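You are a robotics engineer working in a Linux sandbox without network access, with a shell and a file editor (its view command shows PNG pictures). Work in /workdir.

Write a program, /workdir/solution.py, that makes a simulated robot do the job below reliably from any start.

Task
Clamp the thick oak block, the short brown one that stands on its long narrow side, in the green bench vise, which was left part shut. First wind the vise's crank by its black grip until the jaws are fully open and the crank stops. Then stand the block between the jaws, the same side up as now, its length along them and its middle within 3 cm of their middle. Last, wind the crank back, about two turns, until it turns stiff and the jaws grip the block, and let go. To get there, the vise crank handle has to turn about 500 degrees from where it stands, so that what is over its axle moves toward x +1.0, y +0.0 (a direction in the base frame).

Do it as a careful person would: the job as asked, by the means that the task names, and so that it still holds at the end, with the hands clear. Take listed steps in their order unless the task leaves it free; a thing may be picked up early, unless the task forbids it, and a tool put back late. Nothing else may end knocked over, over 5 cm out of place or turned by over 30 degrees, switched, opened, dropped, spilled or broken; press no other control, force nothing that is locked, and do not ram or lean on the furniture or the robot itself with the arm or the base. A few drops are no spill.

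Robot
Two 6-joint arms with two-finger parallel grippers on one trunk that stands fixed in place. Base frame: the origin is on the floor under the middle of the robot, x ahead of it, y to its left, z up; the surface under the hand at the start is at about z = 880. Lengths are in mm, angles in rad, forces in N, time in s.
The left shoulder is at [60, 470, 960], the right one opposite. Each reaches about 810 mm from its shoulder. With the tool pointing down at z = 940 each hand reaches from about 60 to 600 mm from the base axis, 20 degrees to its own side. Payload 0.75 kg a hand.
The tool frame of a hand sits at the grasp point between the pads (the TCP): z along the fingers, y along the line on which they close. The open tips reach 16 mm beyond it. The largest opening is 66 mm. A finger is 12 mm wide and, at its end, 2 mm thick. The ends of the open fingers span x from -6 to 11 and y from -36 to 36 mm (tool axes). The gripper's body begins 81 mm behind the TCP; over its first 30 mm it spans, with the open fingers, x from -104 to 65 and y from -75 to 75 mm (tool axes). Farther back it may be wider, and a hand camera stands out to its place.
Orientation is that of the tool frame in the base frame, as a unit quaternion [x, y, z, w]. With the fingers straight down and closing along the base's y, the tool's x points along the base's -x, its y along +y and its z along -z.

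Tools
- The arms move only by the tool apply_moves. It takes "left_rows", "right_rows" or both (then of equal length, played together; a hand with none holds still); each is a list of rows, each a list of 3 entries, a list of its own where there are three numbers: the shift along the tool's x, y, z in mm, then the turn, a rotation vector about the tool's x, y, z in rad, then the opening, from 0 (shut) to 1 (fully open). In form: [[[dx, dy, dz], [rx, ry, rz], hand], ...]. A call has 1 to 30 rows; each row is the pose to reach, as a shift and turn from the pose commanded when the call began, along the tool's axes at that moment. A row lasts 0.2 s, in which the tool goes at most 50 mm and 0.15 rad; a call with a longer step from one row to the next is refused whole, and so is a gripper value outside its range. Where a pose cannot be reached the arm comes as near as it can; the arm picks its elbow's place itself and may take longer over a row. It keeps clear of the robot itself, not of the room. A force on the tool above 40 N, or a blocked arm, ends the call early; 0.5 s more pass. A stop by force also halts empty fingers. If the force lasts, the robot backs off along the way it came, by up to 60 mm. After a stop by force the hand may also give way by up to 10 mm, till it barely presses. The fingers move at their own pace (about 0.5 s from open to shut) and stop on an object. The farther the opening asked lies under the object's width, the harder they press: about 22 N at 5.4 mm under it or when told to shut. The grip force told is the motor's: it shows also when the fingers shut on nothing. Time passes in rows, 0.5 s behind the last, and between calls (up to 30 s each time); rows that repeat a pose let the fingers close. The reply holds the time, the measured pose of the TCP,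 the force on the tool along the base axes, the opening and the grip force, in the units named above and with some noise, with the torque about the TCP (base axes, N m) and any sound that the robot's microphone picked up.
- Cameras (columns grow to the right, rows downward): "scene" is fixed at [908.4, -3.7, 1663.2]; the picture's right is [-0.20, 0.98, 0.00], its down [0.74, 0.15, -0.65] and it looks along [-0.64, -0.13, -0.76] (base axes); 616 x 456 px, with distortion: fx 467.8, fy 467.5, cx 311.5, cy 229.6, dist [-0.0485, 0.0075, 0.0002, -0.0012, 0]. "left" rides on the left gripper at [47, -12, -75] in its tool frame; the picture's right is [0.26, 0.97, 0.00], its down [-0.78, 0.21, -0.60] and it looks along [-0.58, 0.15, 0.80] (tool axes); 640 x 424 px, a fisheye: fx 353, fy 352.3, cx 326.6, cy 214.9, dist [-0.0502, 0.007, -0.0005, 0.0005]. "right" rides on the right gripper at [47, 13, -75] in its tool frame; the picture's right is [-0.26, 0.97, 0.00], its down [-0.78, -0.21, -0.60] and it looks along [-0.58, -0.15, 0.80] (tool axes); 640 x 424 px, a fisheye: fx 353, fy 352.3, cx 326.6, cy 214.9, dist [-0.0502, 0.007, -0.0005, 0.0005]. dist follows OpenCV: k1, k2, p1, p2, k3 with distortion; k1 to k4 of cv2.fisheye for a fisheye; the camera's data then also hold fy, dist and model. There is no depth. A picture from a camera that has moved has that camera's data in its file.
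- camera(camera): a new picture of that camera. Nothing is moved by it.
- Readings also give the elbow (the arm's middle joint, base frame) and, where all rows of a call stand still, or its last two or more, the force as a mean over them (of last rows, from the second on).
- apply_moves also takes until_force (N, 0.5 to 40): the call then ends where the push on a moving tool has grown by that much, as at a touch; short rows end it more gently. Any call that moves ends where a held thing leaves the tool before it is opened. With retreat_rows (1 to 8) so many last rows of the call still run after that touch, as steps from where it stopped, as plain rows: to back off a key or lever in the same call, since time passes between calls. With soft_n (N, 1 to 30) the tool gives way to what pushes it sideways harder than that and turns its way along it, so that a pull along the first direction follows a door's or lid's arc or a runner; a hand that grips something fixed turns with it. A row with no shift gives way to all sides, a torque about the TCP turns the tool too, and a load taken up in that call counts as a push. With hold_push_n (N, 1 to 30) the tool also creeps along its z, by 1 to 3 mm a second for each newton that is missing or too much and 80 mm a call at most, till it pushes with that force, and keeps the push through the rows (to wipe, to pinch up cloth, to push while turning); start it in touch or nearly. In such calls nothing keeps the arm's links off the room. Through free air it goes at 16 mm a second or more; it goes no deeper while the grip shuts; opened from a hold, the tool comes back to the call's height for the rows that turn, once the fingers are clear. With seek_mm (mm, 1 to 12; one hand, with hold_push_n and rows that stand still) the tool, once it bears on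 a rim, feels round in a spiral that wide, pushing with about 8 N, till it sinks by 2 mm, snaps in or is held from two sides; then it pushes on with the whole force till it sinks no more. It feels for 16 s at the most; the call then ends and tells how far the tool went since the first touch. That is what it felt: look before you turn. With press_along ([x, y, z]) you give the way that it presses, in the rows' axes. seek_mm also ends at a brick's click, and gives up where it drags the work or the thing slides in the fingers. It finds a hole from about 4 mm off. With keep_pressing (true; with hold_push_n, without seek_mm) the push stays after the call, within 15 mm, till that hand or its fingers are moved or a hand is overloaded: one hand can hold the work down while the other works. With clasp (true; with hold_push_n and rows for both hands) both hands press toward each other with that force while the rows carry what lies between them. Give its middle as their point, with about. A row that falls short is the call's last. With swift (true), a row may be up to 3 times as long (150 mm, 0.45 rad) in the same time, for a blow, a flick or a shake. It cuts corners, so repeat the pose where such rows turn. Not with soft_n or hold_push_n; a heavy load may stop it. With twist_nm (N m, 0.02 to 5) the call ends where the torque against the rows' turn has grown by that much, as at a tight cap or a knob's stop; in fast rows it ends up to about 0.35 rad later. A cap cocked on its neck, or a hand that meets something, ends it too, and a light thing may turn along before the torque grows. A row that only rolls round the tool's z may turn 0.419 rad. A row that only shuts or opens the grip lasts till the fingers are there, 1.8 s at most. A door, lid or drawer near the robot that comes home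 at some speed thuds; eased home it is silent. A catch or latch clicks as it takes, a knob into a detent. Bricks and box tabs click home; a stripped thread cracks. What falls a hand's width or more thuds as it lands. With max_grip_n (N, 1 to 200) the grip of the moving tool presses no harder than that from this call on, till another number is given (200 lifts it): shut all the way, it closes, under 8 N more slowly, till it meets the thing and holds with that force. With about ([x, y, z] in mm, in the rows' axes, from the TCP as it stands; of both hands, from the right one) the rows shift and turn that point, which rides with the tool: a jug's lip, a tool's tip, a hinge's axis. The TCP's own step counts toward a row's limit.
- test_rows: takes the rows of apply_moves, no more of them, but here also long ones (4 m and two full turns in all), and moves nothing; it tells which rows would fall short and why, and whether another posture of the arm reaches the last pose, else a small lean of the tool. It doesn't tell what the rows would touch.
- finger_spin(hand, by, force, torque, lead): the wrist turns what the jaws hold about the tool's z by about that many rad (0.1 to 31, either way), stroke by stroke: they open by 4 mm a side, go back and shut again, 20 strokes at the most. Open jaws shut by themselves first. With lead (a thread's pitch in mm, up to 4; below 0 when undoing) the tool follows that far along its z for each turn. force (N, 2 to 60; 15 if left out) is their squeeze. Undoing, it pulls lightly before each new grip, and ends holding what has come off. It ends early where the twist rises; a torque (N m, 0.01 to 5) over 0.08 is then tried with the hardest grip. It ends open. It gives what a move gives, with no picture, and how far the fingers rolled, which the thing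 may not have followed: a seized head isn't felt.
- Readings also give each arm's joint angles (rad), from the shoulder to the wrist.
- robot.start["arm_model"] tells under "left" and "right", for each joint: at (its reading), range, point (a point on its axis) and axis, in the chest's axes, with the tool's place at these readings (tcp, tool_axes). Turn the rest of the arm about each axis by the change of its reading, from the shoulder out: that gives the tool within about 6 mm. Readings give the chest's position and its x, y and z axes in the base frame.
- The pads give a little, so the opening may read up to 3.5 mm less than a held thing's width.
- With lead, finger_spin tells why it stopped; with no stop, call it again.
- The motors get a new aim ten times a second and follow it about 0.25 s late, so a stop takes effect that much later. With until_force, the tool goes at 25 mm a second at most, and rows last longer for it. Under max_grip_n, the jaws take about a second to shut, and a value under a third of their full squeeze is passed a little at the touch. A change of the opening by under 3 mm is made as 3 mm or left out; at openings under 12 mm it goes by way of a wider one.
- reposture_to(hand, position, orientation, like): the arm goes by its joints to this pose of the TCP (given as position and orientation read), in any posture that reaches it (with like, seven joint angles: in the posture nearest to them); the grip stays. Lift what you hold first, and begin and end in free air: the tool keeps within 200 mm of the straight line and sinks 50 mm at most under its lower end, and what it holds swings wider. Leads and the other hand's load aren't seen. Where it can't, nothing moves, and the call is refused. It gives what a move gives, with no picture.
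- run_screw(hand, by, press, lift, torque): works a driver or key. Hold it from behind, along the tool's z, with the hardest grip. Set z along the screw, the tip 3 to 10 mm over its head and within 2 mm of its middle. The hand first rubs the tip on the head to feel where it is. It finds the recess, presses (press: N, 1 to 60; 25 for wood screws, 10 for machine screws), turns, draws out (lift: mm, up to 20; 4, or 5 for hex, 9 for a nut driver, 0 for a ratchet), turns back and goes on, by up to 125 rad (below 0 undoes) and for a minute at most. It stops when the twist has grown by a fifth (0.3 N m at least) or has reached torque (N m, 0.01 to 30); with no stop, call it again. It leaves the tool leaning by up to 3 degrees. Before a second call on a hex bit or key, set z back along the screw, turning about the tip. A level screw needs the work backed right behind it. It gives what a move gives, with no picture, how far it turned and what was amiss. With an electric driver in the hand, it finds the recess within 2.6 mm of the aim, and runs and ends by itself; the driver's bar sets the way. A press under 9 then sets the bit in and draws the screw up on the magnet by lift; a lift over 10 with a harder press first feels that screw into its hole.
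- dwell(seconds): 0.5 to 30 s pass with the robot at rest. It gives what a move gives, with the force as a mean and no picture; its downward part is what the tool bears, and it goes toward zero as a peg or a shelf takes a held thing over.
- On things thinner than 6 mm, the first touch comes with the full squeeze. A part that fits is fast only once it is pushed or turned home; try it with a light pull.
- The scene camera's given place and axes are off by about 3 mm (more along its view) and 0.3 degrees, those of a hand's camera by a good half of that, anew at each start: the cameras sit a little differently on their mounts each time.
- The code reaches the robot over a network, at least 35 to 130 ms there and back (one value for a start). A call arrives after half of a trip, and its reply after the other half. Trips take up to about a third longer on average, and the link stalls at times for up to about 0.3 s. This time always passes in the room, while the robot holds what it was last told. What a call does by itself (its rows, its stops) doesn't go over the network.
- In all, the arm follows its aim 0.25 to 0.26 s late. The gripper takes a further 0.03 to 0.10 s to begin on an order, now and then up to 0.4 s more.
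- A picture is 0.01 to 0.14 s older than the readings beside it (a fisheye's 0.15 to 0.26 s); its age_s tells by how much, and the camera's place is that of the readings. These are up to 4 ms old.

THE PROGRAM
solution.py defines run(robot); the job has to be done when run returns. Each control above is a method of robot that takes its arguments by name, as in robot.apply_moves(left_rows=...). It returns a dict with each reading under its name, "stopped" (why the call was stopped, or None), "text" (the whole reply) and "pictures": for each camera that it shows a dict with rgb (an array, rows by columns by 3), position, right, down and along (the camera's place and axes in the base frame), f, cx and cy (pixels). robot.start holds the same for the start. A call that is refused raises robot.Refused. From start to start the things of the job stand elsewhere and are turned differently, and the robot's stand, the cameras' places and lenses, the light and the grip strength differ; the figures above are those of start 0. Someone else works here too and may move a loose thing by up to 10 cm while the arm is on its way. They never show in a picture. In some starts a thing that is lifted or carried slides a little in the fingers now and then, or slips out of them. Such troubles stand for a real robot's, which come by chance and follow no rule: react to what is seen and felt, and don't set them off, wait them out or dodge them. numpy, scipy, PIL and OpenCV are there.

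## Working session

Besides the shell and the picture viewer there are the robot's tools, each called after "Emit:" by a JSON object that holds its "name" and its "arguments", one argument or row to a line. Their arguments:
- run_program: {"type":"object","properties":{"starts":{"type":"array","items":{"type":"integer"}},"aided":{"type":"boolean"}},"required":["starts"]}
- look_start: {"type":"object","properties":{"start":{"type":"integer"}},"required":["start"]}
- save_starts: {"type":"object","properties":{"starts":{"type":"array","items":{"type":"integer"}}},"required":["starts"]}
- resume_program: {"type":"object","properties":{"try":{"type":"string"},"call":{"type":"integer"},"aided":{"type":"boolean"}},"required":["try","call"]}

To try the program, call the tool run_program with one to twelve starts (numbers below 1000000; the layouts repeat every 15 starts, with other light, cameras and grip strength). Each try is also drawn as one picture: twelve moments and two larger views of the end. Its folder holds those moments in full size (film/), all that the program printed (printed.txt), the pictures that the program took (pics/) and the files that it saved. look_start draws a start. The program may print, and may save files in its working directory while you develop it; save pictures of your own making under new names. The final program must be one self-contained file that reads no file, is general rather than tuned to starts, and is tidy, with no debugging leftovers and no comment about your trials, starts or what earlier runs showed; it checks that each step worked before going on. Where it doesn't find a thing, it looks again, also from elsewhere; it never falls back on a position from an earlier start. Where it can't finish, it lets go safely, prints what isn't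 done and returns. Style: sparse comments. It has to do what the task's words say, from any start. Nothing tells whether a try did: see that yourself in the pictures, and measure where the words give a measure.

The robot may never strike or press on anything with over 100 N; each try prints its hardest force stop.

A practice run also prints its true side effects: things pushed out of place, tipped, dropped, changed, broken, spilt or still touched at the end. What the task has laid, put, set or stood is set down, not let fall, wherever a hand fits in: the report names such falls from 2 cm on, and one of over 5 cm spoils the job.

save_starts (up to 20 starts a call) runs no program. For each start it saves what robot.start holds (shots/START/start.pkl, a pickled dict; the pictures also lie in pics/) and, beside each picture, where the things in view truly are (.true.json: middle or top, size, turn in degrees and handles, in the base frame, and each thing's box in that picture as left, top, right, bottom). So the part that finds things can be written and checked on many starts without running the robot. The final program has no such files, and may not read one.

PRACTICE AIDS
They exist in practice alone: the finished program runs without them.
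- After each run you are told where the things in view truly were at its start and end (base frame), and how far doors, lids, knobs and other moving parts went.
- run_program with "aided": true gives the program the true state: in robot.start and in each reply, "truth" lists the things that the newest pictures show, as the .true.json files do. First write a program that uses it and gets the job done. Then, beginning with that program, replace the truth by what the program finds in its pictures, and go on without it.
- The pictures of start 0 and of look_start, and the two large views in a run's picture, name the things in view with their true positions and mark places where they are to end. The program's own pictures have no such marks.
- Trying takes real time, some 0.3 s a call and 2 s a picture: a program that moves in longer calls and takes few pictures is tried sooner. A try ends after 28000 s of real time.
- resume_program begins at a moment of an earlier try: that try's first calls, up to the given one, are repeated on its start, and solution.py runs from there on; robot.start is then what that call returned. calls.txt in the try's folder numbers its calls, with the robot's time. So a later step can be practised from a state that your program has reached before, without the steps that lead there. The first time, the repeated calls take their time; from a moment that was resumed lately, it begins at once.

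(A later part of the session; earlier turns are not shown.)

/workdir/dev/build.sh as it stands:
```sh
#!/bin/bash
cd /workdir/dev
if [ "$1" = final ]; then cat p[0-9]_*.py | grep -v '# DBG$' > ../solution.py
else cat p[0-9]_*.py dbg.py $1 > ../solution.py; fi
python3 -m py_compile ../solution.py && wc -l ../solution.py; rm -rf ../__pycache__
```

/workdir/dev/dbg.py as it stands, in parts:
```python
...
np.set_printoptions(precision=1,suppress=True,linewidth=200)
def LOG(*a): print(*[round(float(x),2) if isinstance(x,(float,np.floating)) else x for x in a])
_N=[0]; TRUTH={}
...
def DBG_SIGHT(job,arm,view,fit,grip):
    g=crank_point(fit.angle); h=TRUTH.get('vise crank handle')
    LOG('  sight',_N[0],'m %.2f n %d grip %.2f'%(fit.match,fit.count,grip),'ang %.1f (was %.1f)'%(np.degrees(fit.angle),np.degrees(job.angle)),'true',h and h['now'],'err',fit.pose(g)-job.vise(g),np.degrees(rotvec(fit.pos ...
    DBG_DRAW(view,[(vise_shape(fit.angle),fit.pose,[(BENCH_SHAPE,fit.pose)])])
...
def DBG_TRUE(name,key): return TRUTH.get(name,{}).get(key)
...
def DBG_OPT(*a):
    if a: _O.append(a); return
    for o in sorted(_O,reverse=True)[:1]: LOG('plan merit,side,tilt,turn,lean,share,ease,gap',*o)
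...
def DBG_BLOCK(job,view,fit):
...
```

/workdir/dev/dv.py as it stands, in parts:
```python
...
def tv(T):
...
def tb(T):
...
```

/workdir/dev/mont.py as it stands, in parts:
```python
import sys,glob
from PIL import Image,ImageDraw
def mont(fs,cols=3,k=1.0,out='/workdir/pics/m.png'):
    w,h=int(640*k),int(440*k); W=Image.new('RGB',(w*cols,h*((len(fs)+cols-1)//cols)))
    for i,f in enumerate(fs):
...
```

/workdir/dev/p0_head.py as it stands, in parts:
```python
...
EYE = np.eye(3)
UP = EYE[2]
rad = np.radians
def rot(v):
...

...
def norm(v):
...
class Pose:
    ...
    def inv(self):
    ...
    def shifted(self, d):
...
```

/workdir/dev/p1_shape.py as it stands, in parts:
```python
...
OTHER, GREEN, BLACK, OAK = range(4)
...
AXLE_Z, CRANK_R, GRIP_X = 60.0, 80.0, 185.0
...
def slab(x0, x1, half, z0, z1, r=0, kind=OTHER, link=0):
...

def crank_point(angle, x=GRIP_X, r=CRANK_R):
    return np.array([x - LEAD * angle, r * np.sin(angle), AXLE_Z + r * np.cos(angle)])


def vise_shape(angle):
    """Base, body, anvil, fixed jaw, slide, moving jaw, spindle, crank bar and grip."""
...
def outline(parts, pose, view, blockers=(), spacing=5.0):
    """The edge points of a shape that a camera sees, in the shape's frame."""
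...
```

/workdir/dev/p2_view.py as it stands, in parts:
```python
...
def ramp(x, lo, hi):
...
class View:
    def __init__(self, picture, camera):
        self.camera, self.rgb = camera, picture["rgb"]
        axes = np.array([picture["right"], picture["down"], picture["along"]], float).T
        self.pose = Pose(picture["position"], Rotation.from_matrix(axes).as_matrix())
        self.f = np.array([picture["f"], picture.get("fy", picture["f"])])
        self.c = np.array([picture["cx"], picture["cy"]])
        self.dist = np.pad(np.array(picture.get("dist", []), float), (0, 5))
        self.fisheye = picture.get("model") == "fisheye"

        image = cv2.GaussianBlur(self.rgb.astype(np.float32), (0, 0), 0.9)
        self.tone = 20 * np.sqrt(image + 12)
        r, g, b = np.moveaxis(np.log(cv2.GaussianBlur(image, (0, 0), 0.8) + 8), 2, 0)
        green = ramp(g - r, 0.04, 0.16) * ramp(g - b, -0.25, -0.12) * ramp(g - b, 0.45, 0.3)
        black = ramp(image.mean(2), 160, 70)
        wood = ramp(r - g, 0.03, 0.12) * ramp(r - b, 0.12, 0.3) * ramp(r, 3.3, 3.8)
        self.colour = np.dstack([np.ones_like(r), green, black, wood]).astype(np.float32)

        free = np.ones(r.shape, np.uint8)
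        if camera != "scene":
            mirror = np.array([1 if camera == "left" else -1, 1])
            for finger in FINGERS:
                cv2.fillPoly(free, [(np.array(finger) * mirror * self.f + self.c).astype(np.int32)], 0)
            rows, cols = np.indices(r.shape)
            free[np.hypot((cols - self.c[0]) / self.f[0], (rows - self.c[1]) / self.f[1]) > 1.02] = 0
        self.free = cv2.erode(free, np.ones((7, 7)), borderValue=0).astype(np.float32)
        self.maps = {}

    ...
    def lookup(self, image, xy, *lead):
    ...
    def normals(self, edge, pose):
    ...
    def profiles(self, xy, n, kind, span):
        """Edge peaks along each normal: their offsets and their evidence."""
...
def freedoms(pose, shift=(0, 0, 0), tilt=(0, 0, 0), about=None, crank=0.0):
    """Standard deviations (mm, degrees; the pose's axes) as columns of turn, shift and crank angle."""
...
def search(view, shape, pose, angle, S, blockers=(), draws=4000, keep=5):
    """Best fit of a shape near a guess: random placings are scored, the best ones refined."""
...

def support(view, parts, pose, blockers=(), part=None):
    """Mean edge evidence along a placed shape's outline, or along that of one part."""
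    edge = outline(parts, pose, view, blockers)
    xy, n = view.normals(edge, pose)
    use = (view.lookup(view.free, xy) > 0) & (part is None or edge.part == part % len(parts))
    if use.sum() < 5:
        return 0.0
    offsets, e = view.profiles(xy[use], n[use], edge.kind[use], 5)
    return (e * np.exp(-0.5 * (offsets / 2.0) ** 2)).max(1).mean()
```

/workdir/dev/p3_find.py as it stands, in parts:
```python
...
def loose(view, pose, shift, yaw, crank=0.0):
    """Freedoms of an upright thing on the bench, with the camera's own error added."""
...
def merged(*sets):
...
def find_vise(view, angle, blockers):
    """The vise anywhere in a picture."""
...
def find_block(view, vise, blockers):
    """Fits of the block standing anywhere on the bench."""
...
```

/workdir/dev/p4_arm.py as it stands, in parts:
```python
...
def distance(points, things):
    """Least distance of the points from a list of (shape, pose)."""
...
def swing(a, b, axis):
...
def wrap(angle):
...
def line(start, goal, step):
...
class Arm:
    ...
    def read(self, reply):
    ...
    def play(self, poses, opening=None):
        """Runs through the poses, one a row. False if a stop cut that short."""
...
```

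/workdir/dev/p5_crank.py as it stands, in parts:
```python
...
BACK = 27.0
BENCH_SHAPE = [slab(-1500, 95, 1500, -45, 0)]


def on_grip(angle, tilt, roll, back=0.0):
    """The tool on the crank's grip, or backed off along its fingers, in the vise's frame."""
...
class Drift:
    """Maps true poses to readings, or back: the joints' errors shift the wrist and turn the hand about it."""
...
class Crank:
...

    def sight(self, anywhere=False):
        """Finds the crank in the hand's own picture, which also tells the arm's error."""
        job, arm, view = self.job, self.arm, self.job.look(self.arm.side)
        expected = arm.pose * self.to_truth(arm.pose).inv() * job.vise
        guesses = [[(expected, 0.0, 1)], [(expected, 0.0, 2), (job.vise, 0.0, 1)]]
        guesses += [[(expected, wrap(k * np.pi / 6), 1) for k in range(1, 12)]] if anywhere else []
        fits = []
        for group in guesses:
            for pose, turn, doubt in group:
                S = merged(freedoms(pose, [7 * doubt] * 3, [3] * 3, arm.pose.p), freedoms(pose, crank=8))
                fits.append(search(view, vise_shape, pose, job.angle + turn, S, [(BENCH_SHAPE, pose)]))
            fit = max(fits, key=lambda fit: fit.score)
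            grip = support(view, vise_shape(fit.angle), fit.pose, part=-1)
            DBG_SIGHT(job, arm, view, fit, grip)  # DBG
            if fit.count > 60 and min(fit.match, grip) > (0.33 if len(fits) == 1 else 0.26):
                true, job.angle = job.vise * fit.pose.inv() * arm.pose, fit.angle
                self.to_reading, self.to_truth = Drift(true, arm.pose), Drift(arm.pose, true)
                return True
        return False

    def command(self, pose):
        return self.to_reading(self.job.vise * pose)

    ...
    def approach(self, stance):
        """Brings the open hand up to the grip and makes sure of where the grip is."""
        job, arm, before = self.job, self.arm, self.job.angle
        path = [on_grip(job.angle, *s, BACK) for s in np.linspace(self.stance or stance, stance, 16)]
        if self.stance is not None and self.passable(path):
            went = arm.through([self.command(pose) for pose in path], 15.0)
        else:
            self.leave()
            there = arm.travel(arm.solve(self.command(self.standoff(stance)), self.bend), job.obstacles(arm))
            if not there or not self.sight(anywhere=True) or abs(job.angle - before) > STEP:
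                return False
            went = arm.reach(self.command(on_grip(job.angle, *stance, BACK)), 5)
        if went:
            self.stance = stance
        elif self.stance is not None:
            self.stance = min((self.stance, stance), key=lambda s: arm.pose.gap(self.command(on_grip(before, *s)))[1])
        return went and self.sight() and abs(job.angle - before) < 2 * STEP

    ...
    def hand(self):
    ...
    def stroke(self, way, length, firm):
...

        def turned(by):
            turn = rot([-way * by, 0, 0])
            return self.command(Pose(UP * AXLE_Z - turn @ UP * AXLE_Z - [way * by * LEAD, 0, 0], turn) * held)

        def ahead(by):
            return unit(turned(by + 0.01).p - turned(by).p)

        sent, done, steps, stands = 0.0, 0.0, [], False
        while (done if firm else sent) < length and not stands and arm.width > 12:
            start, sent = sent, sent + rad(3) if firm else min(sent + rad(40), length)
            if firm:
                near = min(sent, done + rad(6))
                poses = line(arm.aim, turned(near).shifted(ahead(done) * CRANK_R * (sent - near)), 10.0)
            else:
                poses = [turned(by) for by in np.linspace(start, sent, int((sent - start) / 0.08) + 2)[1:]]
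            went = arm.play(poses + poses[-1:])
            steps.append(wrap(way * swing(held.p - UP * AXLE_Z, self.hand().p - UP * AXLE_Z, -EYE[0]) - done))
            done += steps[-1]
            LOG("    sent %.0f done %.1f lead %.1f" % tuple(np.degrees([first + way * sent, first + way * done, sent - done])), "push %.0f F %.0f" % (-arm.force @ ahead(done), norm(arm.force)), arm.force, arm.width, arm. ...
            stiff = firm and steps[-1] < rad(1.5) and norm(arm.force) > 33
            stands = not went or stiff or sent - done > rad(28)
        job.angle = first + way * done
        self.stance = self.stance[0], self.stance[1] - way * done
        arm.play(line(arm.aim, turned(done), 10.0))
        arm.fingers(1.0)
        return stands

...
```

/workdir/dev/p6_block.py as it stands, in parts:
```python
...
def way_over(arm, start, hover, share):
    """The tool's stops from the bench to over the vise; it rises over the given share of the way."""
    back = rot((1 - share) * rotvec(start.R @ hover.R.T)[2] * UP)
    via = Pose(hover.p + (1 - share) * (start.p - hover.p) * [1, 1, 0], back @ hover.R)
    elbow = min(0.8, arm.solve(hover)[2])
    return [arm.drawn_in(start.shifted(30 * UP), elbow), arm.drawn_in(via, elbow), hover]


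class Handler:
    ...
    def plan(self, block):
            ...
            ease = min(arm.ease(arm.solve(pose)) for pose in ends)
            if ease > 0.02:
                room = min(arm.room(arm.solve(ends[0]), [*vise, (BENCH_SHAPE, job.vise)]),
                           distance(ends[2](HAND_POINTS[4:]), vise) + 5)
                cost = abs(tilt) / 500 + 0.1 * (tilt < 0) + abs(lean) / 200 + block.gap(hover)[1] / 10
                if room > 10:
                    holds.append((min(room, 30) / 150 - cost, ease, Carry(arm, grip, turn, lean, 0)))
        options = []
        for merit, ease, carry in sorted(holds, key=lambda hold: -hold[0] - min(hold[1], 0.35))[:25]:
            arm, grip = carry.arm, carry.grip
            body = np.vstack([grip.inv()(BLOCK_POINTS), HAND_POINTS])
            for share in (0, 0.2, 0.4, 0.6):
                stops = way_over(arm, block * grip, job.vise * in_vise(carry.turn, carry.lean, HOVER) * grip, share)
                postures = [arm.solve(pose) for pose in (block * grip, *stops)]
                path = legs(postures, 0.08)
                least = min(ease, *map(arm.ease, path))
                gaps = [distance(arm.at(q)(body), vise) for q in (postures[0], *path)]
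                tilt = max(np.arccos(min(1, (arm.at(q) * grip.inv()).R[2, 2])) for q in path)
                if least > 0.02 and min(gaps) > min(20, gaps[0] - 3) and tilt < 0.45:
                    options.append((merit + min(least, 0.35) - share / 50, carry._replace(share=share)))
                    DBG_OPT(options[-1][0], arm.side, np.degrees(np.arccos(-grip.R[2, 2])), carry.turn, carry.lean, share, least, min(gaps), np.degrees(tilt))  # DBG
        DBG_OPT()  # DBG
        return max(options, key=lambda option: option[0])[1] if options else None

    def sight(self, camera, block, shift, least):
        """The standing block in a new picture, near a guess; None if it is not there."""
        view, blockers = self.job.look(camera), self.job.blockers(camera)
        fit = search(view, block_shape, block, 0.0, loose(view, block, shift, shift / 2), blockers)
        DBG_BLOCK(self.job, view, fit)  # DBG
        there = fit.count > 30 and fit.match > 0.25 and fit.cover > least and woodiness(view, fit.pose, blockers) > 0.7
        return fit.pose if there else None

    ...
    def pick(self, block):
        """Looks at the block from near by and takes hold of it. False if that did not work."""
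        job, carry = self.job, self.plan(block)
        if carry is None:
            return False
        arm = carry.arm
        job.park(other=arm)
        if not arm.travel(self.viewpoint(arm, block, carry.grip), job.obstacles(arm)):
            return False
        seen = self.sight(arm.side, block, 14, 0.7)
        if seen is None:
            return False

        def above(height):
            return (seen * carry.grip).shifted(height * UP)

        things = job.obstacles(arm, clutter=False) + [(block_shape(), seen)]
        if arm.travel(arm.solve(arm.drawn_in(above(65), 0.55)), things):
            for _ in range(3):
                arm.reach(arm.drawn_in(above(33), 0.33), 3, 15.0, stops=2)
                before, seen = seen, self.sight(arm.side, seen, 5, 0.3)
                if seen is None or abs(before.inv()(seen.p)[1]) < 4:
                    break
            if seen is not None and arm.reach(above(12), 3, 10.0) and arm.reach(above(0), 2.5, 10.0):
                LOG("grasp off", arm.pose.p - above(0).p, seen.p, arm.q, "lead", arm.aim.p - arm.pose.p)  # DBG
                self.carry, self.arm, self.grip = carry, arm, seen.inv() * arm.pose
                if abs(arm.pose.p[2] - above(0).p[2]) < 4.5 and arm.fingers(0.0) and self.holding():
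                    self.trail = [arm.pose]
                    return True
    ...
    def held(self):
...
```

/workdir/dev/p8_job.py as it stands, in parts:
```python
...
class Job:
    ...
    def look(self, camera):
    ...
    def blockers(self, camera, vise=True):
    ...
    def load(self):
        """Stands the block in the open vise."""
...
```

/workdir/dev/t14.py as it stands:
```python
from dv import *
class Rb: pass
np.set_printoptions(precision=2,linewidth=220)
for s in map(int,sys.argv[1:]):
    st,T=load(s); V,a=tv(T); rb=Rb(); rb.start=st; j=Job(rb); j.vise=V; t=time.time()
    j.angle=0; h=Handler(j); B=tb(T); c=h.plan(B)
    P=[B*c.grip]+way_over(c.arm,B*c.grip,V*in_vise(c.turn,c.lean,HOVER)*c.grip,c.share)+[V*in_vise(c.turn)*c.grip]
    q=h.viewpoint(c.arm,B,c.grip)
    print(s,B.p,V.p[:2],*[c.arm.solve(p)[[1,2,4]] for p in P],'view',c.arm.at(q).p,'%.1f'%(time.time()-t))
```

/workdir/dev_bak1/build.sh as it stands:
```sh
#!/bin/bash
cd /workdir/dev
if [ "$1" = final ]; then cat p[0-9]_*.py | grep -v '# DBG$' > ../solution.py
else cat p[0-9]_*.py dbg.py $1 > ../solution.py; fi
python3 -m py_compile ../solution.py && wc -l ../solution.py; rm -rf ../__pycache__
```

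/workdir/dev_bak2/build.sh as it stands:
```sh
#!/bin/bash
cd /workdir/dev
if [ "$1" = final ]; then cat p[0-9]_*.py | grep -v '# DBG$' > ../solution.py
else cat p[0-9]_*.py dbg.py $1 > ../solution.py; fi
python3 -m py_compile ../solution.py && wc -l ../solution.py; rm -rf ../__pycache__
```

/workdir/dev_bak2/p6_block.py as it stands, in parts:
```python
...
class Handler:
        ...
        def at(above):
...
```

```bash
cd /workdir/dev; cp -r /workdir/dev /workdir/dev_bak3; python3 - <<'EOF'
import re
def sub(f,a,b):
    s=open(f).read(); assert s.count(a)==1,(f,a,s.count(a)); open(f,'w').write(s.replace(a,b))
sub('p2_view.py','wood = ramp(r - g, 0.03, 0.12) * ramp(r - b, 0.12, 0.3) * ramp(r, 3.3, 3.8)','wood = ramp(r - g, 0.02, 0.08) * ramp(r - b, 0.08, 0.2) * ramp(r, 3.3, 3.8)')
s=open('p2_view.py').read()
i=s.index('def support(')
s=s[:i]+'''def crank_support(view, pose, angle, blockers):
    """Edge evidence for the crank at this angle: its sum, and its mean over the grip and over the bar."""
    parts = vise_shape(angle)
    edge = outline(parts[-2:], pose, view, [(parts[:-2], pose), *blockers])
    xy, n = view.normals(edge, pose)
    use = view.lookup(view.free, xy) > 0
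    if use.sum() < 8:
        return 0.0, 0.0
    offsets, e = view.profiles(xy[use], n[use], np.full(use.sum(), OTHER), 5)
    e = (e * np.exp(-0.5 * (offsets / 2.0) ** 2)).max(1)
    return (e - 0.12).sum(), e.mean()


'''
open('p2_view.py','w').write(s)
EOF
cat > t20.py <<'EOF'
from dv import *
np.set_printoptions(precision=2)
for f in sorted(glob.glob('/workdir/runs/%s/k*_left.pkl'%sys.argv[1])):
    d=pickle.load(open(f,'rb')); r=d['reply']; cam='left'
    T={t['name']:t for t in r.get('truth',[])}
    if 'vise crank handle' not in T or 'pictures' not in r: continue
    V,a=tv(T); v=View(r['pictures'][cam],cam); tcp=d['arms']['left'][0]
    if norm(V(crank_point(a))-tcp)>135 or V.inv()(tcp)[0]<150: continue
    S=merged(freedoms(V,[10]*3,[3]*3,tcp),freedoms(V,crank=2)); bl=[(BENCH_SHAPE,V)]
    fit=search(v,vise_shape,V,a,S,bl); t=time.time()
    angs=np.arange(-180,180,2.5); sc=np.array([crank_support(v,fit.pose,a+rad(x),[(BENCH_SHAPE,fit.pose)]) for x in angs])
    far=np.abs(angs)>8
    print(f[14:],'m %.2f n %d da %.1f'%(fit.match,fit.count,np.degrees(fit.angle-a)),'at fit',np.array(crank_support(v,fit.pose,fit.angle,[(BENCH_SHAPE,fit.pose)])),'best',angs[sc[:,0].argmax()],sc[sc[:,0].argmax()],'far',angs[far][sc[far,0].argmax()],sc[far][sc[far,0].argmax()],'%.2f'%sc[far,1].max(),'%.1fs'%(time.time()-t),flush=True)
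EOF
export OMP_NUM_THREADS=1; (python3 t20.py 011_start4 > a.txt &  python3 t20.py 011_start2 > b.txt; wait); cat a.txt b.txt
```

```text
011_start4/k001_left.pkl m 0.42 n 179 da -0.2 at fit [10.14  0.32] best 0.0 [10.01  0.32] far -10.0 [3.46 0.18] 0.20 0.3s
011_start4/k002_left.pkl m 0.51 n 190 da 0.2 at fit [25.94  0.4 ] best 0.0 [25.12  0.39] far -180.0 [9.71 0.24] 0.24 0.2s
011_start4/k003_left.pkl m 0.53 n 213 da 0.2 at fit [25.36  0.39] best 0.0 [24.81  0.39] far -180.0 [7.97 0.31] 0.31 0.3s
011_start4/k004_left.pkl m 0.50 n 145 da 0.3 at fit [14.83  0.39] best 0.0 [14.52  0.39] far -180.0 [5.9  0.31] 0.31 0.3s
011_start4/k005_left.pkl m 0.55 n 198 da 0.4 at fit [26.68  0.43] best 0.0 [22.99  0.39] far -177.5 [3.27 0.21] 0.21 0.3s
011_start4/k006_left.pkl m 0.52 n 130 da -0.6 at fit [14.22  0.36] best 0.0 [11.75  0.32] far -180.0 [6.48 0.34] 0.34 0.3s
011_start4/k007_left.pkl m 0.45 n 143 da -0.9 at fit [20.81  0.37] best 0.0 [15.57  0.32] far -180.0 [8.9  0.22] 0.22 0.3s
011_start4/k008_left.pkl m 0.49 n 179 da -0.5 at fit [26.44  0.39] best 0.0 [19.71  0.32] far -180.0 [6.26 0.21] 0.23 0.3s
011_start4/k009_left.pkl m 0.54 n 215 da -0.7 at fit [22.99  0.39] best 0.0 [13.46  0.27] far 177.5 [4.77 0.24] 0.24 0.2s
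011_start4/k010_left.pkl m 0.39 n 192 da 0.2 at fit [9.55 0.3 ] best 0.0 [9.21 0.29] far 15.0 [4.72 0.2 ] 0.20 0.3s
011_start4/k011_left.pkl m 0.40 n 227 da 0.4 at fit [16.7   0.33] best 0.0 [14.64  0.31] far -180.0 [3.38 0.22] 0.22 0.3s
011_start4/k012_left.pkl m 0.62 n 127 da -0.0 at fit [20.6   0.42] best 0.0 [20.6   0.42] far -72.5 [5.03 0.2 ] 0.27 0.2s
011_start4/k013_left.pkl m 0.68 n 157 da 0.1 at fit [23.55  0.42] best 0.0 [23.14  0.42] far -180.0 [6.19 0.31] 0.31 0.3s
011_start2/k001_left.pkl m 0.44 n 151 da 0.9 at fit [13.88  0.38] best 0.0 [12.01  0.35] far -180.0 [8.17 0.39] 0.39 0.3s
011_start2/k002_left.pkl m 0.41 n 162 da 0.5 at fit [22.3   0.42] best 0.0 [18.27  0.35] far 15.0 [4.01 0.18] 0.25 0.3s
011_start2/k003_left.pkl m 0.51 n 201 da 0.1 at fit [22.5   0.38] best 0.0 [22.8   0.39] far -112.5 [5.06 0.18] 0.22 0.3s
011_start2/k004_left.pkl m 0.47 n 308 da -0.6 at fit [25.57  0.39] best 0.0 [20.11  0.33] far -180.0 [7.57 0.27] 0.27 0.3s
011_start2/k005_left.pkl m 0.33 n 220 da 0.7 at fit [20.14  0.33] best 0.0 [16.36  0.3 ] far -180.0 [5.47 0.21] 0.21 0.3s
011_start2/k006_left.pkl m 0.41 n 282 da -0.1 at fit [24.29  0.36] best 0.0 [24.04  0.35] far -180.0 [8.37 0.22] 0.22 0.3s
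011_start2/k007_left.pkl m 0.47 n 175 da 0.0 at fit [20.27  0.43] best 0.0 [20.27  0.43] far -180.0 [4.7  0.29] 0.29 0.3s
011_start2/k008_left.pkl m 0.63 n 132 da 0.3 at fit [21.21  0.42] best 0.0 [17.81  0.37] far -180.0 [2.01 0.21] 0.21 0.3s
011_start2/k009_left.pkl m 0.70 n 138 da -0.1 at fit [21.74  0.42] best 0.0 [21.2   0.41] far -180.0 [5.01 0.31] 0.31 0.3s
011_start2/k013_left.pkl m 0.38 n 345 da -1.2 at fit [21.96  0.41] best 0.0 [17.26  0.35] far -175.0 [4.11 0.29] 0.29 0.3s
011_start2/k015_left.pkl m 0.37 n 345 da -1.3 at fit [22.11  0.41] best -2.5 [17.56  0.35] far -175.0 [3.99 0.29] 0.29 0.2s
011_start2/k017_left.pkl m 0.33 n 346 da -1.3 at fit [22.03  0.41] best -2.5 [17.73  0.35] far -175.0 [4.04 0.29] 0.29 0.3s
011_start2/k019_left.pkl m 0.32 n 346 da -1.0 at fit [22.23  0.41] best 0.0 [19.36  0.37] far -175.0 [4.32 0.3 ] 0.30 0.2s
011_start2/k021_left.pkl m 0.31 n 346 da -1.0 at fit [22.43  0.42] best 0.0 [19.5   0.38] far -175.0 [4.36 0.3 ] 0.30 0.3s
011_start2/k023_left.pkl m 0.32 n 347 da -0.8 at fit [21.94  0.41] best 0.0 [19.89  0.38] far -175.0 [4.14 0.29] 0.29 0.2s
011_start2/k025_left.pkl m 0.55 n 123 da -0.2 at fit [15.06  0.39] best 0.0 [14.69  0.38] far -180.0 [6.7  0.33] 0.33 0.2s
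011_start2/k026_left.pkl m 0.59 n 172 da -0.2 at fit [23.98  0.4 ] best 0.0 [23.47  0.4 ] far -180.0 [5.64 0.29] 0.29 0.3s
011_start2/k027_left.pkl m 0.41 n 288 da 1.2 at fit [24.19  0.38] best 0.0 [12.36  0.25] far -180.0 [8.74 0.29] 0.29 0.3s
011_start2/k028_left.pkl m 0.43 n 166 da -1.7 at fit [21.57  0.39] best -2.5 [12.38  0.28] far 177.5 [5.53 0.29] 0.29 0.3s
011_start2/k029_left.pkl m 0.46 n 208 da -0.8 at fit [18.88  0.36] best 0.0 [11.43  0.27] far 177.5 [2.81 0.2 ] 0.20 0.3s
011_start2/k030_left.pkl m 0.43 n 280 da 0.3 at fit [27.3   0.39] best 0.0 [23.78  0.35] far -180.0 [8.67 0.25] 0.25 0.3s
011_start2/k031_left.pkl m 0.44 n 236 da 0.3 at fit [28.29  0.39] best 0.0 [26.14  0.37] far -180.0 [12.01  0.29] 0.29 0.3s
011_start2/k032_left.pkl m 0.43 n 234 da 0.3 at fit [28.01  0.39] best 0.0 [25.58  0.37] far -180.0 [12.1   0.29] 0.29 0.3s
011_start2/k033_left.pkl m 0.37 n 251 da 0.4 at fit [15.97  0.29] best 0.0 [14.64  0.28] far -180.0 [7.32 0.21] 0.21 0.3s
011_start2/k034_left.pkl m 0.38 n 277 da 0.5 at fit [26.16  0.38] best 0.0 [23.87  0.36] far -180.0 [10.94  0.33] 0.33 0.3s
011_start2/k035_left.pkl m 0.47 n 222 da -0.4 at fit [21.25  0.4 ] best 0.0 [17.99  0.35] far -180.0 [4.84 0.25] 0.25 0.3s
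011_start2/k036_left.pkl m 0.57 n 171 da -0.0 at fit [20.48  0.42] best 0.0 [20.45  0.42] far -180.0 [4.76 0.27] 0.27 0.3s
011_start2/k037_left.pkl m 0.49 n 157 da 0.1 at fit [20.15  0.39] best 0.0 [18.64  0.38] far -180.0 [4.6  0.27] 0.27 0.3s
011_start2/k038_left.pkl m 0.36 n 177 da 0.6 at fit [9.11 0.31] best 0.0 [8.34 0.3 ] far 177.5 [2.78 0.24] 0.24 0.3s
```

```bash
cd /workdir/dev; python3 - <<'EOF'
def sub(f,a,b):
    s=open(f).read(); assert s.count(a)==1,(f,a,s.count(a)); open(f,'w').write(s.replace(a,b))
def between(f,a,b,new):
    s=open(f).read(); i=s.index(a); j=s.index(b,i) if b else len(s); open(f,'w').write(s[:i]+new+s[j:])
between('p2_view.py','def crank_support(',None,'''def crank_support(view, pose, angle):
    """Edge evidence for the crank's bar and grip at this angle."""
    parts = vise_shape(angle)
    edge = outline(parts[-2:], pose, view, [(parts[:-2] + BENCH_SHAPE, pose)])
    xy, n = view.normals(edge, pose)
    use = view.lookup(view.free, xy) > 0
    if use.sum() < 8:
        return 0.0
    offsets, e = view.profiles(xy[use], n[use], np.full(use.sum(), OTHER), 5)
    return ((e * np.exp(-0.5 * (offsets / 2.0) ** 2)).max(1) - 0.12).sum()


''')
sub('p5_crank.py','BENCH_SHAPE = [slab(-1500, 95, 1500, -45, 0)]\n','')
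sub('p1_shape.py','''def crank_point(''','''BENCH_SHAPE = [slab(-1500, 95, 1500, -45, 0)]


def crank_point(''')
between('p5_crank.py','    def sight(self','    def command(','''    def sight(self):
        """Finds the crank in the hand's own picture, which also tells the arm's error."""
        job, arm, view = self.job, self.arm, self.job.look(self.arm.side)

        def fitted(pose, angle, shift, tilt, crank):
            S = merged(freedoms(pose, [shift] * 3, [tilt] * 3, arm.pose.p), freedoms(pose, crank=crank))
            return search(view, vise_shape, pose, angle, S, [(BENCH_SHAPE, pose)])

        expected, fits = arm.pose * self.to_truth(arm.pose).inv() * job.vise, []
        for pose, shift, least in (expected, 7, 0.36), (expected, 14, 0.34), (job.vise, 10, 0.27):
            body = fitted(pose, job.angle, shift, 3, 8).pose
            turn = max(rad(np.arange(-180, 180, 2)), key=lambda t: crank_support(view, body, job.angle + t) - 1.5 * abs(t))
            fits.append(fitted(body, job.angle + turn, 3, 1.5, 2))
            fit = max(fits, key=lambda fit: fit.score)
            DBG_SIGHT(job, arm, view, fit, crank_support(view, fit.pose, fit.angle))  # DBG
            if fit.count > 60 and fit.match > least and crank_support(view, fit.pose, fit.angle) > 22 * least:
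                true, job.angle = job.vise * fit.pose.inv() * arm.pose, fit.angle
                self.to_reading, self.to_truth = Drift(true, arm.pose), Drift(arm.pose, true)
                return True
        return False

''')
sub('p5_crank.py','self.sight(anywhere=True)','self.sight()')
between('p5_crank.py','        sent, done, steps, stands','        job.angle = first + way * done','''        sent, done, lift, stands = 0.0, 0.0, 0.0, False
        while (done if firm else sent) < length and not stands and arm.width > 12:
            start, sent = sent, sent + rad(3) if firm else min(sent + rad(20), length)
            if firm:
                near = min(sent, done + rad(6))
                poses = line(arm.aim, turned(near).shifted(ahead(done) * CRANK_R * (sent - near)), 10.0)
            else:
                poses = [turned(by).shifted(lift * UP) for by in np.linspace(start, sent, 6)[1:]]
            went = arm.play(poses + poses[-1:])
            step = wrap(way * swing(held.p - UP * AXLE_Z, self.hand().p - UP * AXLE_Z, -EYE[0]) - done)
            done += step
            lift = 0.0 if firm else np.clip(lift + 0.8 * (turned(sent).p - arm.pose.p)[2], -8, 32)
            LOG("    sent %.0f done %.1f lead %.1f" % tuple(np.degrees([first + way * sent, first + way * done, sent - done])), "push %.0f F %.0f" % (-arm.force @ ahead(done), norm(arm.force)), arm.force, arm.width, arm.pose.p - arm.aim.p, lift, DBG_TRUE("vise crank handle", "now"))  # DBG
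            stiff = firm and step < rad(1.5) and norm(arm.force) > 33
            stands = not went or stiff or sent - done > rad(28)
''')
sub('p5_crank.py','''        arm.play(line(arm.aim, turned(done), 10.0))
''','''        arm.play(line(arm.aim, turned(done).shifted(lift / 2 * UP), 10.0))
''')
sub('p6_block.py','''        fit = search(view, block_shape, block, 0.0, loose(view, block, shift, shift / 2), blockers)
        DBG_BLOCK(self.job, view, fit)  # DBG
        there = fit.count > 30 and fit.match > 0.25 and''','''        fit = max((search(view, block_shape, block, 0.0, loose(view, block, s, s / 2), blockers) for s in (shift, 2 * shift)),
                  key=lambda fit: fit.score)
        DBG_BLOCK(self.job, view, fit)  # DBG
        there = fit.count > 30 and fit.match > 0.2 and''')
sub('p6_block.py','seen = self.sight(arm.side, block, 14, 0.7)','seen = self.sight(arm.side, block, 14, 0.5)')
sub('p6_block.py','self.sight(arm.side, seen, 5, 0.3)','self.sight(arm.side, seen, 4, 0.1)')
sub('p6_block.py','-hold[0] - min(hold[1], 0.35))[:25]','-hold[0] - min(hold[1], 0.4))[:25]')
sub('p6_block.py','for share in (0, 0.2, 0.4, 0.6):','for share in (-0.15, 0, 0.2, 0.4, 0.6):')
between('p6_block.py','                gaps = [distance','                    DBG_OPT(options','''                poses = [arm.at(q) for q in (postures[0], *path)]
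                gaps = np.array([distance(pose(body), vise) for pose in poses])
                gone = norm(np.array([pose.p for pose in poses]) - poses[0].p)
                gap = min((gaps - gaps[0] + 20 - gone / 5).min(), 25) if gaps[0] < 20 else min(gaps.min(), 25)
                gap = min(gaps[gone > 45].min(), 25) if gaps.min() > min(20, gaps[0] - 3) else 0
                tilt = max(np.arccos(min(1, (pose * grip.inv()).R[2, 2])) for pose in poses)
                if least > 0.02 and gap > 10 and tilt < 0.45:
                    options.append((merit + min(least, 0.4) + gap / 100 - abs(share) / 50, carry._replace(share=share)))
''')
sub('p6_block.py','''                gap = min((gaps - gaps[0] + 20 - gone / 5).min(), 25) if gaps[0] < 20 else min(gaps.min(), 25)
''','')
sub('p6_block.py','least, min(gaps), np','least, gap, np')
sub('p6_block.py','''    back = rot((1 - share) * rotvec''','''    back = rot((1 - max(share, 0)) * rotvec''')
EOF
cat > t16.py <<'EOF'
from dv import *
class Rb: pass
np.set_printoptions(precision=2)
for s in map(int,sys.argv[1:]):
    st,T=load(s); V,a=tv(T); B=tb(T); rb=Rb(); rb.start=st; j=Job(rb); v=View(st['pictures']['scene'],'scene')
    f=find_vise(v,a,j.blockers('scene',False)); j.vise=f.pose; bl=j.blockers('scene'); t=time.time()
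    fs=sorted(find_block(v,f.pose,bl),key=lambda g:-g.cover); Bs=f.pose*V.inv()*B
    good=[(i,g) for i,g in enumerate(fs) if norm(g.pose.p-Bs.p)<22][:1]; bad=[(i,g) for i,g in enumerate(fs) if norm(g.pose.p-Bs.p)>40][:1]
    print(s,'' if good else 'MISS',*['#%d %s c %.2f m %.2f n %d |'%(i,(g.pose.p-Bs.p).round(),g.cover,g.match,g.count) for i,g in good+bad],'%.1f'%(time.time()-t),flush=True)
EOF
export OMP_NUM_THREADS=1; (python3 t14.py 0 1 2 3 4 5 6 7 8 9 10 11 12 13 14 > c.txt;  python3 t16.py `seq 0 15` > a.txt) &  python3 t16.py `seq 16 39` > b.txt; wait; cat c.txt a.txt b.txt
```

```text
plan merit,side,tilt,turn,lean,share,ease,gap 0.79 right 25.0 -1.57 0 0.4 0.43 25 0.23
0 [ 605.  -222.   922.5] [ 370.   -194.67] [0.63 1.04 1.1 ] [0.62 0.95 1.19] [0.35 0.94 1.48] [-0.    1.43  1.43] [-0.    1.71  1.17] view [ 543.8  -211.86 1051.33] 2.2
plan merit,side,tilt,turn,lean,share,ease,gap 0.59 left 50.0 -1.57 5 0 0.28 25 5.0
1 [670.  298.  922.5] [399.75 123.25] [0.92 0.68 1.34] [0.8  0.8  1.34] [0.55 0.81 1.44] [0.51 0.87 1.88] [0.56 1.06 1.78] view [ 550.22  291.55 1055.98] 2.1
plan merit,side,tilt,turn,lean,share,ease,gap 0.74 right 50.0 -1.57 0 0.2 0.39 25 2.2
2 [ 710.  -237.   922.5] [ 370.   -194.67] [0.77 0.95 0.67] [0.76 0.88 0.75] [0.51 0.88 1.01] [-0.14  1.76  1.15] [-0.09  1.99  0.97] view [ 552.29 -271.45 1055.46] 2.2
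plan merit,side,tilt,turn,lean,share,ease,gap 0.67 right 10.0 -1.57 0 0 0.43 20.93 0.12
3 [ 517.  -362.   922.5] [ 370.   -294.67] [0.3  1.52 1.15] [0.28 1.45 1.24] [0.32 0.94 1.71] [-0.09  1.48  1.6 ] [-0.1   1.77  1.33] view [ 479.89 -347.82 1100.61] 2.0
plan merit,side,tilt,turn,lean,share,ease,gap 0.73 left 0.0 -1.57 10 0 0.35 25 10.0
4 [560.  267.  922.5] [399.75 123.25] [0.7  0.84 1.6 ] [0.67 0.8  1.67] [0.4  0.81 1.76] [0.32 0.94 1.7 ] [0.46 0.99 1.69] view [ 547.28  311.35 1059.91] 2.0
plan merit,side,tilt,turn,lean,share,ease,gap 0.76 right 40.0 -1.57 0 0.4 0.43 25 0.64
5 [ 674.  -245.   922.5] [ 370.   -244.67] [0.7  1.01 0.82] [0.68 0.93 0.9 ] [0.24 1.2  1.11] [-0.23  1.77  1.18] [-0.2   2.02  0.95] view [ 566.56 -255.71 1050.86] 2.2
plan merit,side,tilt,turn,lean,share,ease,gap 0.76 right 40.0 -1.57 0 0.4 0.46 25 0.91
6 [ 673.  -257.   922.5] [ 370.   -194.67] [0.67 1.06 0.79] [0.66 0.98 0.88] [0.27 1.17 1.13] [-0.1   1.64  1.24] [-0.07  1.88  1.01] view [ 570.79 -264.74 1051.22] 2.1
plan merit,side,tilt,turn,lean,share,ease,gap 0.79 right 25.0 -1.57 0 0.4 0.45 25 0.25
7 [ 602.  -231.   922.5] [ 370.   -194.67] [0.6  1.09 1.07] [0.59 1.01 1.16] [0.33 0.97 1.47] [-0.    1.43  1.43] [-0.    1.71  1.17] view [ 540.41 -220.55 1050.9 ] 2.0
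plan merit,side,tilt,turn,lean,share,ease,gap 0.79 right 15.0 -1.57 0 0 0.41 25 0.16
8 [ 534.  -333.   922.5] [ 370.   -294.67] [0.33 1.49 1.07] [0.31 1.42 1.17] [0.35 0.91 1.63] [-0.14  1.55  1.52] [-0.15  1.84  1.24] view [ 495.53 -322.75 1059.79] 2.0
plan merit,side,tilt,turn,lean,share,ease,gap 0.77 right 35.0 -1.57 0 0.4 0.43 25 0.46
9 [ 638.  -211.   922.5] [ 370.   -194.67] [0.67 1.02 0.93] [0.66 0.94 1.02] [0.32 1.06 1.28] [-0.07  1.57  1.29] [-0.05  1.83  1.06] view [ 532.61 -229.95 1055.63] 2.1
plan merit,side,tilt,turn,lean,share,ease,gap 0.74 right 50.0 -1.57 0 0.4 0.46 25 0.63
10 [ 663.  -176.   922.5] [ 420.   -144.67] [0.72 1.05 0.72] [0.7  0.98 0.78] [0.39 1.06 1.05] [0.09 1.5  1.14] [0.13 1.72 0.96] view [ 543.68 -168.25 1067.87] 1.9
plan merit,side,tilt,turn,lean,share,ease,gap 0.67 left 30.0 -1.57 10 0 0.35 25 10.0
11 [602.  257.  922.5] [399.75 123.25] [0.76 0.82 1.44] [0.72 0.8  1.49] [0.46 0.82 1.56] [0.37 0.97 1.74] [0.5  1.01 1.73] view [ 522.32  251.07 1059.91] 2.0
plan merit,side,tilt,turn,lean,share,ease,gap 0.77 right 35.0 -1.57 0 0.4 0.45 25 0.48
12 [ 664.  -274.   922.5] [ 420.   -194.67] [0.66 1.05 0.88] [0.64 0.97 0.97] [0.36 1.   1.26] [0.04 1.45 1.26] [0.05 1.71 1.02] view [ 557.88 -285.62 1055.65] 2.2
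plan merit,side,tilt,turn,lean,share,ease,gap 0.74 right 55.0 -1.57 0 0.2 0.4 25 2.48
13 [ 714.  -218.   922.5] [ 370.   -194.67] [0.8  0.96 0.61] [0.78 0.89 0.67] [0.5  0.93 0.91] [-0.15  1.82  1.12] [-0.09  2.04  0.96] view [ 563.91 -250.11 1051.25] 2.3
plan merit,side,tilt,turn,lean,share,ease,gap 0.52 left 55.0 -1.57 10 0 0.26 25 10.0
14 [668.  282.  922.5] [469.75 123.25] [0.95 0.67 1.35] [0.85 0.76 1.36] [0.61 0.75 1.4 ] [0.62 0.75 1.78] [0.75 0.77 1.78] view [ 552.38  269.46 1050.97] 1.3
0  #0 [ 0. -1. -0.] c 1.98 m 0.53 n 67 | #2 [-90. 126.   0.] c 1.02 m 0.39 n 65 | 3.7
1 MISS #0 [-241. -499.   -1.] c 1.24 m 0.44 n 39 | 4.1
2  #0 [-0.  2. -1.] c 2.00 m 0.50 n 59 | #2 [58.  5. -2.] c 0.89 m 0.33 n 63 | 3.9
3  #0 [-3. -2.  2.] c 1.02 m 0.33 n 38 | #1 [ 103. -162.   -1.] c 0.41 m 0.28 n 51 | 2.9
4  #0 [1. 1. 2.] c 1.96 m 0.54 n 53 | #2 [ 214. -377.    1.] c 0.60 m 0.24 n 55 | 3.1
5  #0 [-0. -1. -1.] c 1.97 m 0.49 n 74 | #2 [-157.  102.   -3.] c 0.66 m 0.30 n 63 | 3.3
6  #0 [ 2. -2. -0.] c 2.21 m 0.54 n 65 | #2 [-16.  85.  -0.] c 0.85 m 0.20 n 66 | 3.4
7  #0 [ 1. -0.  2.] c 1.92 m 0.56 n 56 | #3 [-278.   51.    3.] c 0.46 m 0.24 n 23 | 2.8
8  #0 [1. 2. 2.] c 1.97 m 0.55 n 55 | #2 [173. 194.   1.] c 0.82 m 0.34 n 40 | 2.8
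9  #0 [ 2. -0. -0.] c 2.32 m 0.58 n 71 | #3 [-43.  40.   2.] c 1.11 m 0.39 n 49 | 3.0
10  #0 [-0. -1.  1.] c 2.26 m 0.49 n 58 | #2 [45. 88.  1.] c 1.11 m 0.23 n 65 | 3.9
11  #0 [ -3. -11.   8.] c 1.78 m 0.41 n 53 | #2 [-248. -311.   10.] c 0.57 m 0.36 n 62 | 3.4
12  #0 [ 1. -0. -0.] c 2.28 m 0.53 n 70 | #2 [-234.  149.    0.] c 0.85 m 0.37 n 37 | 3.3
13  #0 [-0.  1. -0.] c 1.99 m 0.46 n 71 | #2 [-29.  90.   0.] c 0.75 m 0.19 n 74 | 3.3
14  #0 [-1. -4.  1.] c 1.57 m 0.37 n 48 | #2 [-332. -294.    0.] c 0.31 m 0.26 n 39 | 3.0
15  #0 [ 1. -1. -1.] c 2.14 m 0.54 n 63 | #2 [57. 51. -1.] c 1.06 m 0.20 n 68 | 3.0
16  #0 [ 4.  5. -8.] c 2.02 m 0.51 n 48 | #3 [-328. -370.   -2.] c 0.55 m 0.20 n 70 | 3.2
17  #0 [ 2. -1.  0.] c 2.12 m 0.54 n 57 | #2 [-190.  120.    3.] c 0.90 m 0.37 n 53 | 3.5
18 MISS #0 [-64.  78.  -1.] c 0.54 m 0.26 n 28 | 1.9
19  #0 [ 2. -0.  2.] c 1.93 m 0.52 n 60 | #2 [134. -82.   1.] c 0.38 m 0.17 n 57 | 3.6
20  #0 [ 1. -1. -1.] c 2.03 m 0.48 n 74 | #2 [ 7. 93.  0.] c 0.65 m 0.21 n 84 | 3.5
21  #0 [-0. -0.  1.] c 1.97 m 0.44 n 68 | #2 [-143.  143.    3.] c 0.76 m 0.35 n 59 | 3.1
22  #0 [ 2. -0.  0.] c 2.31 m 0.55 n 66 | #3 [-24.  38.   2.] c 0.87 m 0.38 n 48 | 3.3
23  #0 [ 0. -0.  0.] c 1.69 m 0.52 n 51 | #3 [-282. -157.   -2.] c 0.55 m 0.29 n 47 | 2.8
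24  #0 [ 1. -1.  4.] c 1.59 m 0.51 n 57 | #2 [-323. -353.    3.] c 0.69 m 0.33 n 40 | 3.1
25  #0 [-1. -1. -3.] c 1.94 m 0.49 n 87 | #2 [-91. 132.  -2.] c 0.75 m 0.31 n 81 | 3.4
26  #0 [-1. -0.  1.] c 2.33 m 0.52 n 54 | #1 [-292. -857.   10.] c 0.96 m 0.36 n 39 | 3.9
27  #0 [-1. -0.  1.] c 1.47 m 0.39 n 80 | #2 [-198. -394.    1.] c 0.44 m 0.25 n 57 | 4.1
28  #0 [-1.  2. -5.] c 2.01 m 0.49 n 70 | #3 [ 19. 138.   1.] c 0.80 m 0.31 n 70 | 3.2
29  #0 [ 2. -1. -0.] c 1.74 m 0.66 n 39 | #1 [-42. -29.  -0.] c 1.21 m 0.34 n 51 | 3.7
30  #0 [ 1.  0. -1.] c 2.10 m 0.52 n 69 | #2 [-93.  69.   1.] c 0.88 m 0.25 n 71 | 3.2
31  #0 [3. 1. 1.] c 2.01 m 0.59 n 40 | #1 [76.  2. -3.] c 1.15 m 0.30 n 59 | 4.3
32  #0 [1. 2. 2.] c 1.83 m 0.42 n 55 | #2 [-224.  177.    2.] c 0.64 m 0.33 n 49 | 3.7
33  #0 [ 2. -0.  1.] c 2.07 m 0.62 n 64 | #2 [-142.  138.    1.] c 0.74 m 0.36 n 39 | 2.6
34  #0 [  1.  11. -10.] c 0.85 m 0.33 n 41 | #1 [ 205. -106.   -6.] c 0.16 m 0.25 n 48 | 2.8
35  #0 [ 4.  3. -5.] c 2.13 m 0.51 n 73 | #3 [-52. -50.  -1.] c 0.43 m 0.22 n 52 | 2.5
36  #0 [ 1. -1. -1.] c 1.86 m 0.52 n 66 | #2 [-159.  143.   -0.] c 0.90 m 0.36 n 61 | 3.2
37  #0 [ 1.  0. -2.] c 2.31 m 0.54 n 66 | #4 [-221.  111.    1.] c 0.76 m 0.47 n 33 | 2.5
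38  #0 [2. 1. 3.] c 1.94 m 0.55 n 57 | #2 [100. 163.   3.] c 1.02 m 0.44 n 63 | 2.7
39  #0 [-6. -3. -5.] c 2.24 m 0.51 n 58 | #4 [-105.  131.   -5.] c 0.94 m 0.41 n 55 | 3.5
```

```bash
cd /workdir/dev; python3 - <<'EOF'
s=open('dbg.py').read()
a="def LOG(*a): print(*[round(float(x),2) if isinstance(x,(float,np.floating)) else x for x in a])"
b="""import sys
def LOG(*a):
    f=sys.stdout if 'dv' in sys.modules else open('log.txt','a')
    print(*[round(float(x),2) if isinstance(x,(float,np.floating)) else x for x in a],file=f); f.flush()"""
assert a in s; open('dbg.py','w').write(s.replace(a,b))
EOF
./build.sh
```

```text
1463 ../solution.py
```

Emit:
{"name": "run_program", "arguments": {
  "starts": [4,1,3,14,10,11],
  "aided": true
}}

```text
start 4: the program ran to its end; ended at 1764 s after 1383 calls; force stops 1, the hardest at 64 N; side effects: none; picture: runs/012_start4/film.png
truly, at the start (base frame, mm): vise crank handle middle [295.0, 211.0, 925.0], turned to 500.0 degrees (shut 0.0, open 2880.0); oak corner block middle [560.0, 267.0, 922.0], turned 45.0 degrees; vise sliding jaw middle [385.0, 138.0, 960.0], slid to 8.3 (shut 0.0, open 48.0)
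truly, at the end (base frame, mm): vise crank handle middle [298.0, 226.0, 959.0], turned to 0.1 degrees (shut 0.0, open 2880.0); oak corner block middle [546.0, 282.0, 922.0], turned 42.0 degrees; vise jaws top [400.0, 124.0, 960.0], turned -135.0 degrees; vise sliding jaw middle [379.0, 144.0, 960.0], slid to 0.0 (shut 0.0, open 48.0)
truly, parts that move: vise crank handle turns from 0 (shut) to 2880 (open) degrees: 500 at the start, -0 to 500 on the way, 0.1 at the end; vise sliding jaw slides from 0 (shut) to 48 (open) mm: 8.3 at the start, 0 to 8.3 on the way, 0 at the end
Not done: the block does not stand in the vise

start 1: the program ran to its end; ended at 541 s after 297 calls; force stops 0; side effects: none; picture: runs/012_start1/film.png
truly, at the start (base frame, mm): vise crank handle middle [295.0, 211.0, 925.0], turned to 500.0 degrees (shut 0.0, open 2880.0); oak corner block middle [670.0, 298.0, 922.0], turned 45.0 degrees; vise jaws top [405.0, 118.0, 960.0], turned -135.0 degrees; vise sliding jaw middle [385.0, 138.0, 960.0], slid to 8.3 (shut 0.0, open 48.0)
truly, at the end (base frame, mm): vise crank handle middle [301.0, 212.0, 958.0], turned to 742.6 degrees (shut 0.0, open 2880.0); oak corner block middle [405.0, 120.0, 1003.0], turned 45.0 degrees; vise sliding jaw middle [388.0, 135.0, 960.0], slid to 12.4 (shut 0.0, open 48.0)
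truly, parts that move: vise crank handle turns from 0 (shut) to 2880 (open) degrees: 500 at the start, -0 to 742.6 on the way, 742.6 at the end; vise sliding jaw slides from 0 (shut) to 48 (open) mm: 8.3 at the start, 0 to 12.4 on the way, 12.4 at the end
The block is clamped in the vise.

start 3: the program ran to its end; ended at 562 s after 330 calls; force stops 6, the hardest at 40 N; side effects: none; picture: runs/012_start3/film.png
truly, at the start (base frame, mm): vise crank handle middle [358.0, -159.0, 925.0], turned to 500.0 degrees (shut 0.0, open 2880.0); oak corner block middle [517.0, -362.0, 922.0], turned 0.0 degrees; vise jaws top [370.0, -303.0, 960.0], turned 180.0 degrees; vise sliding jaw middle [370.0, -275.0, 960.0], slid to 8.3 (shut 0.0, open 48.0)
truly, at the end (base frame, mm): vise crank handle middle [364.0, -163.0, 958.0], turned to 739.7 degrees (shut 0.0, open 2880.0); oak corner block middle [365.0, -301.0, 1003.0], turned 0.0 degrees; vise sliding jaw middle [370.0, -279.0, 960.0], slid to 12.3 (shut 0.0, open 48.0); wood glue bottle middle [370.0, -770.0, 962.0], turned 160.0 degrees
truly, parts that move: vise crank handle turns from 0 (shut) to 2880 (open) degrees: 500 at the start, -0 to 739.7 on the way, 739.7 at the end; vise sliding jaw slides from 0 (shut) to 48 (open) mm: 8.3 at the start, 0 to 12.3 on the way, 12.3 at the end
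The block is clamped in the vise.

start 14: the program ran to its end; ended at 605 s after 369 calls; force stops 0; side effects: none; picture: runs/012_start14/film.png
truly, at the start (base frame, mm): vise crank handle middle [366.0, 211.0, 925.0], turned to 500.0 degrees (shut 0.0, open 2880.0); oak corner block middle [668.0, 282.0, 922.0], turned 45.0 degrees; vise sliding jaw middle [456.0, 138.0, 960.0], slid to 8.3 (shut 0.0, open 48.0)
truly, at the end (base frame, mm): vise crank handle middle [372.0, 212.0, 958.0], turned to 742.1 degrees (shut 0.0, open 2880.0); oak corner block middle [474.0, 118.0, 1003.0], turned 45.0 degrees; vise sliding jaw middle [459.0, 135.0, 960.0], slid to 12.4 (shut 0.0, open 48.0)
truly, parts that move: vise crank handle turns from 0 (shut) to 2880 (open) degrees: 500 at the start, -0 to 742.1 on the way, 742.1 at the end; vise sliding jaw slides from 0 (shut) to 48 (open) mm: 8.3 at the start, 0 to 12.4 on the way, 12.4 at the end
The block is clamped in the vise.

start 10: the program ran to its end; ended at 452 s after 265 calls; force stops 0; side effects: none; picture: runs/012_start10/film.png
truly, at the start (base frame, mm): vise crank handle middle [408.0, -9.0, 925.0], turned to 500.0 degrees (shut 0.0, open 2880.0); oak corner block middle [663.0, -176.0, 922.0], turned 0.0 degrees; vise jaws top [420.0, -153.0, 960.0], turned 180.0 degrees; vise sliding jaw middle [420.0, -125.0, 960.0], slid to 8.3 (shut 0.0, open 48.0)
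truly, at the end (base frame, mm): vise crank handle middle [413.0, -13.0, 958.0], turned to 741.2 degrees (shut 0.0, open 2880.0); oak corner block middle [421.0, -151.0, 1003.0], turned 0.0 degrees; wood glue bottle middle [420.0, -620.0, 962.0], turned 160.0 degrees; masking tape roll middle [360.0, -760.0, 898.0], turned 0.0 degrees; vise sliding jaw middle [420.0, -129.0, 960.0], slid to 12.4 (shut 0.0, open 48.0)
truly, parts that move: vise crank handle turns from 0 (shut) to 2880 (open) degrees: 500 at the start, -0 to 741.3 on the way, 741.2 at the end; vise sliding jaw slides from 0 (shut) to 48 (open) mm: 8.3 at the start, 0 to 12.4 on the way, 12.4 at the end
The block is clamped in the vise.

start 11: the program ran to its end; ended at 582 s after 315 calls; force stops 1, the hardest at 40 N; side effects: none; picture: runs/012_start11/film.png
truly, at the start (base frame, mm): vise crank handle middle [295.0, 211.0, 925.0], turned to 500.0 degrees (shut 0.0, open 2880.0); oak corner block middle [602.0, 257.0, 922.0], turned 45.0 degrees; vise sliding jaw middle [385.0, 138.0, 960.0], slid to 8.3 (shut 0.0, open 48.0)
truly, at the end (base frame, mm): vise crank handle middle [301.0, 212.0, 958.0], turned to 742.8 degrees (shut 0.0, open 2880.0); oak corner block middle [403.0, 119.0, 1003.0], turned 45.0 degrees; vise sliding jaw middle [388.0, 135.0, 960.0], slid to 12.4 (shut 0.0, open 48.0)
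truly, parts that move: vise crank handle turns from 0 (shut) to 2880 (open) degrees: 500 at the start, -0 to 742.9 on the way, 742.8 at the end; vise sliding jaw slides from 0 (shut) to 48 (open) mm: 8.3 at the start, 0 to 12.4 on the way, 12.4 at the end
The block is clamped in the vise.
```

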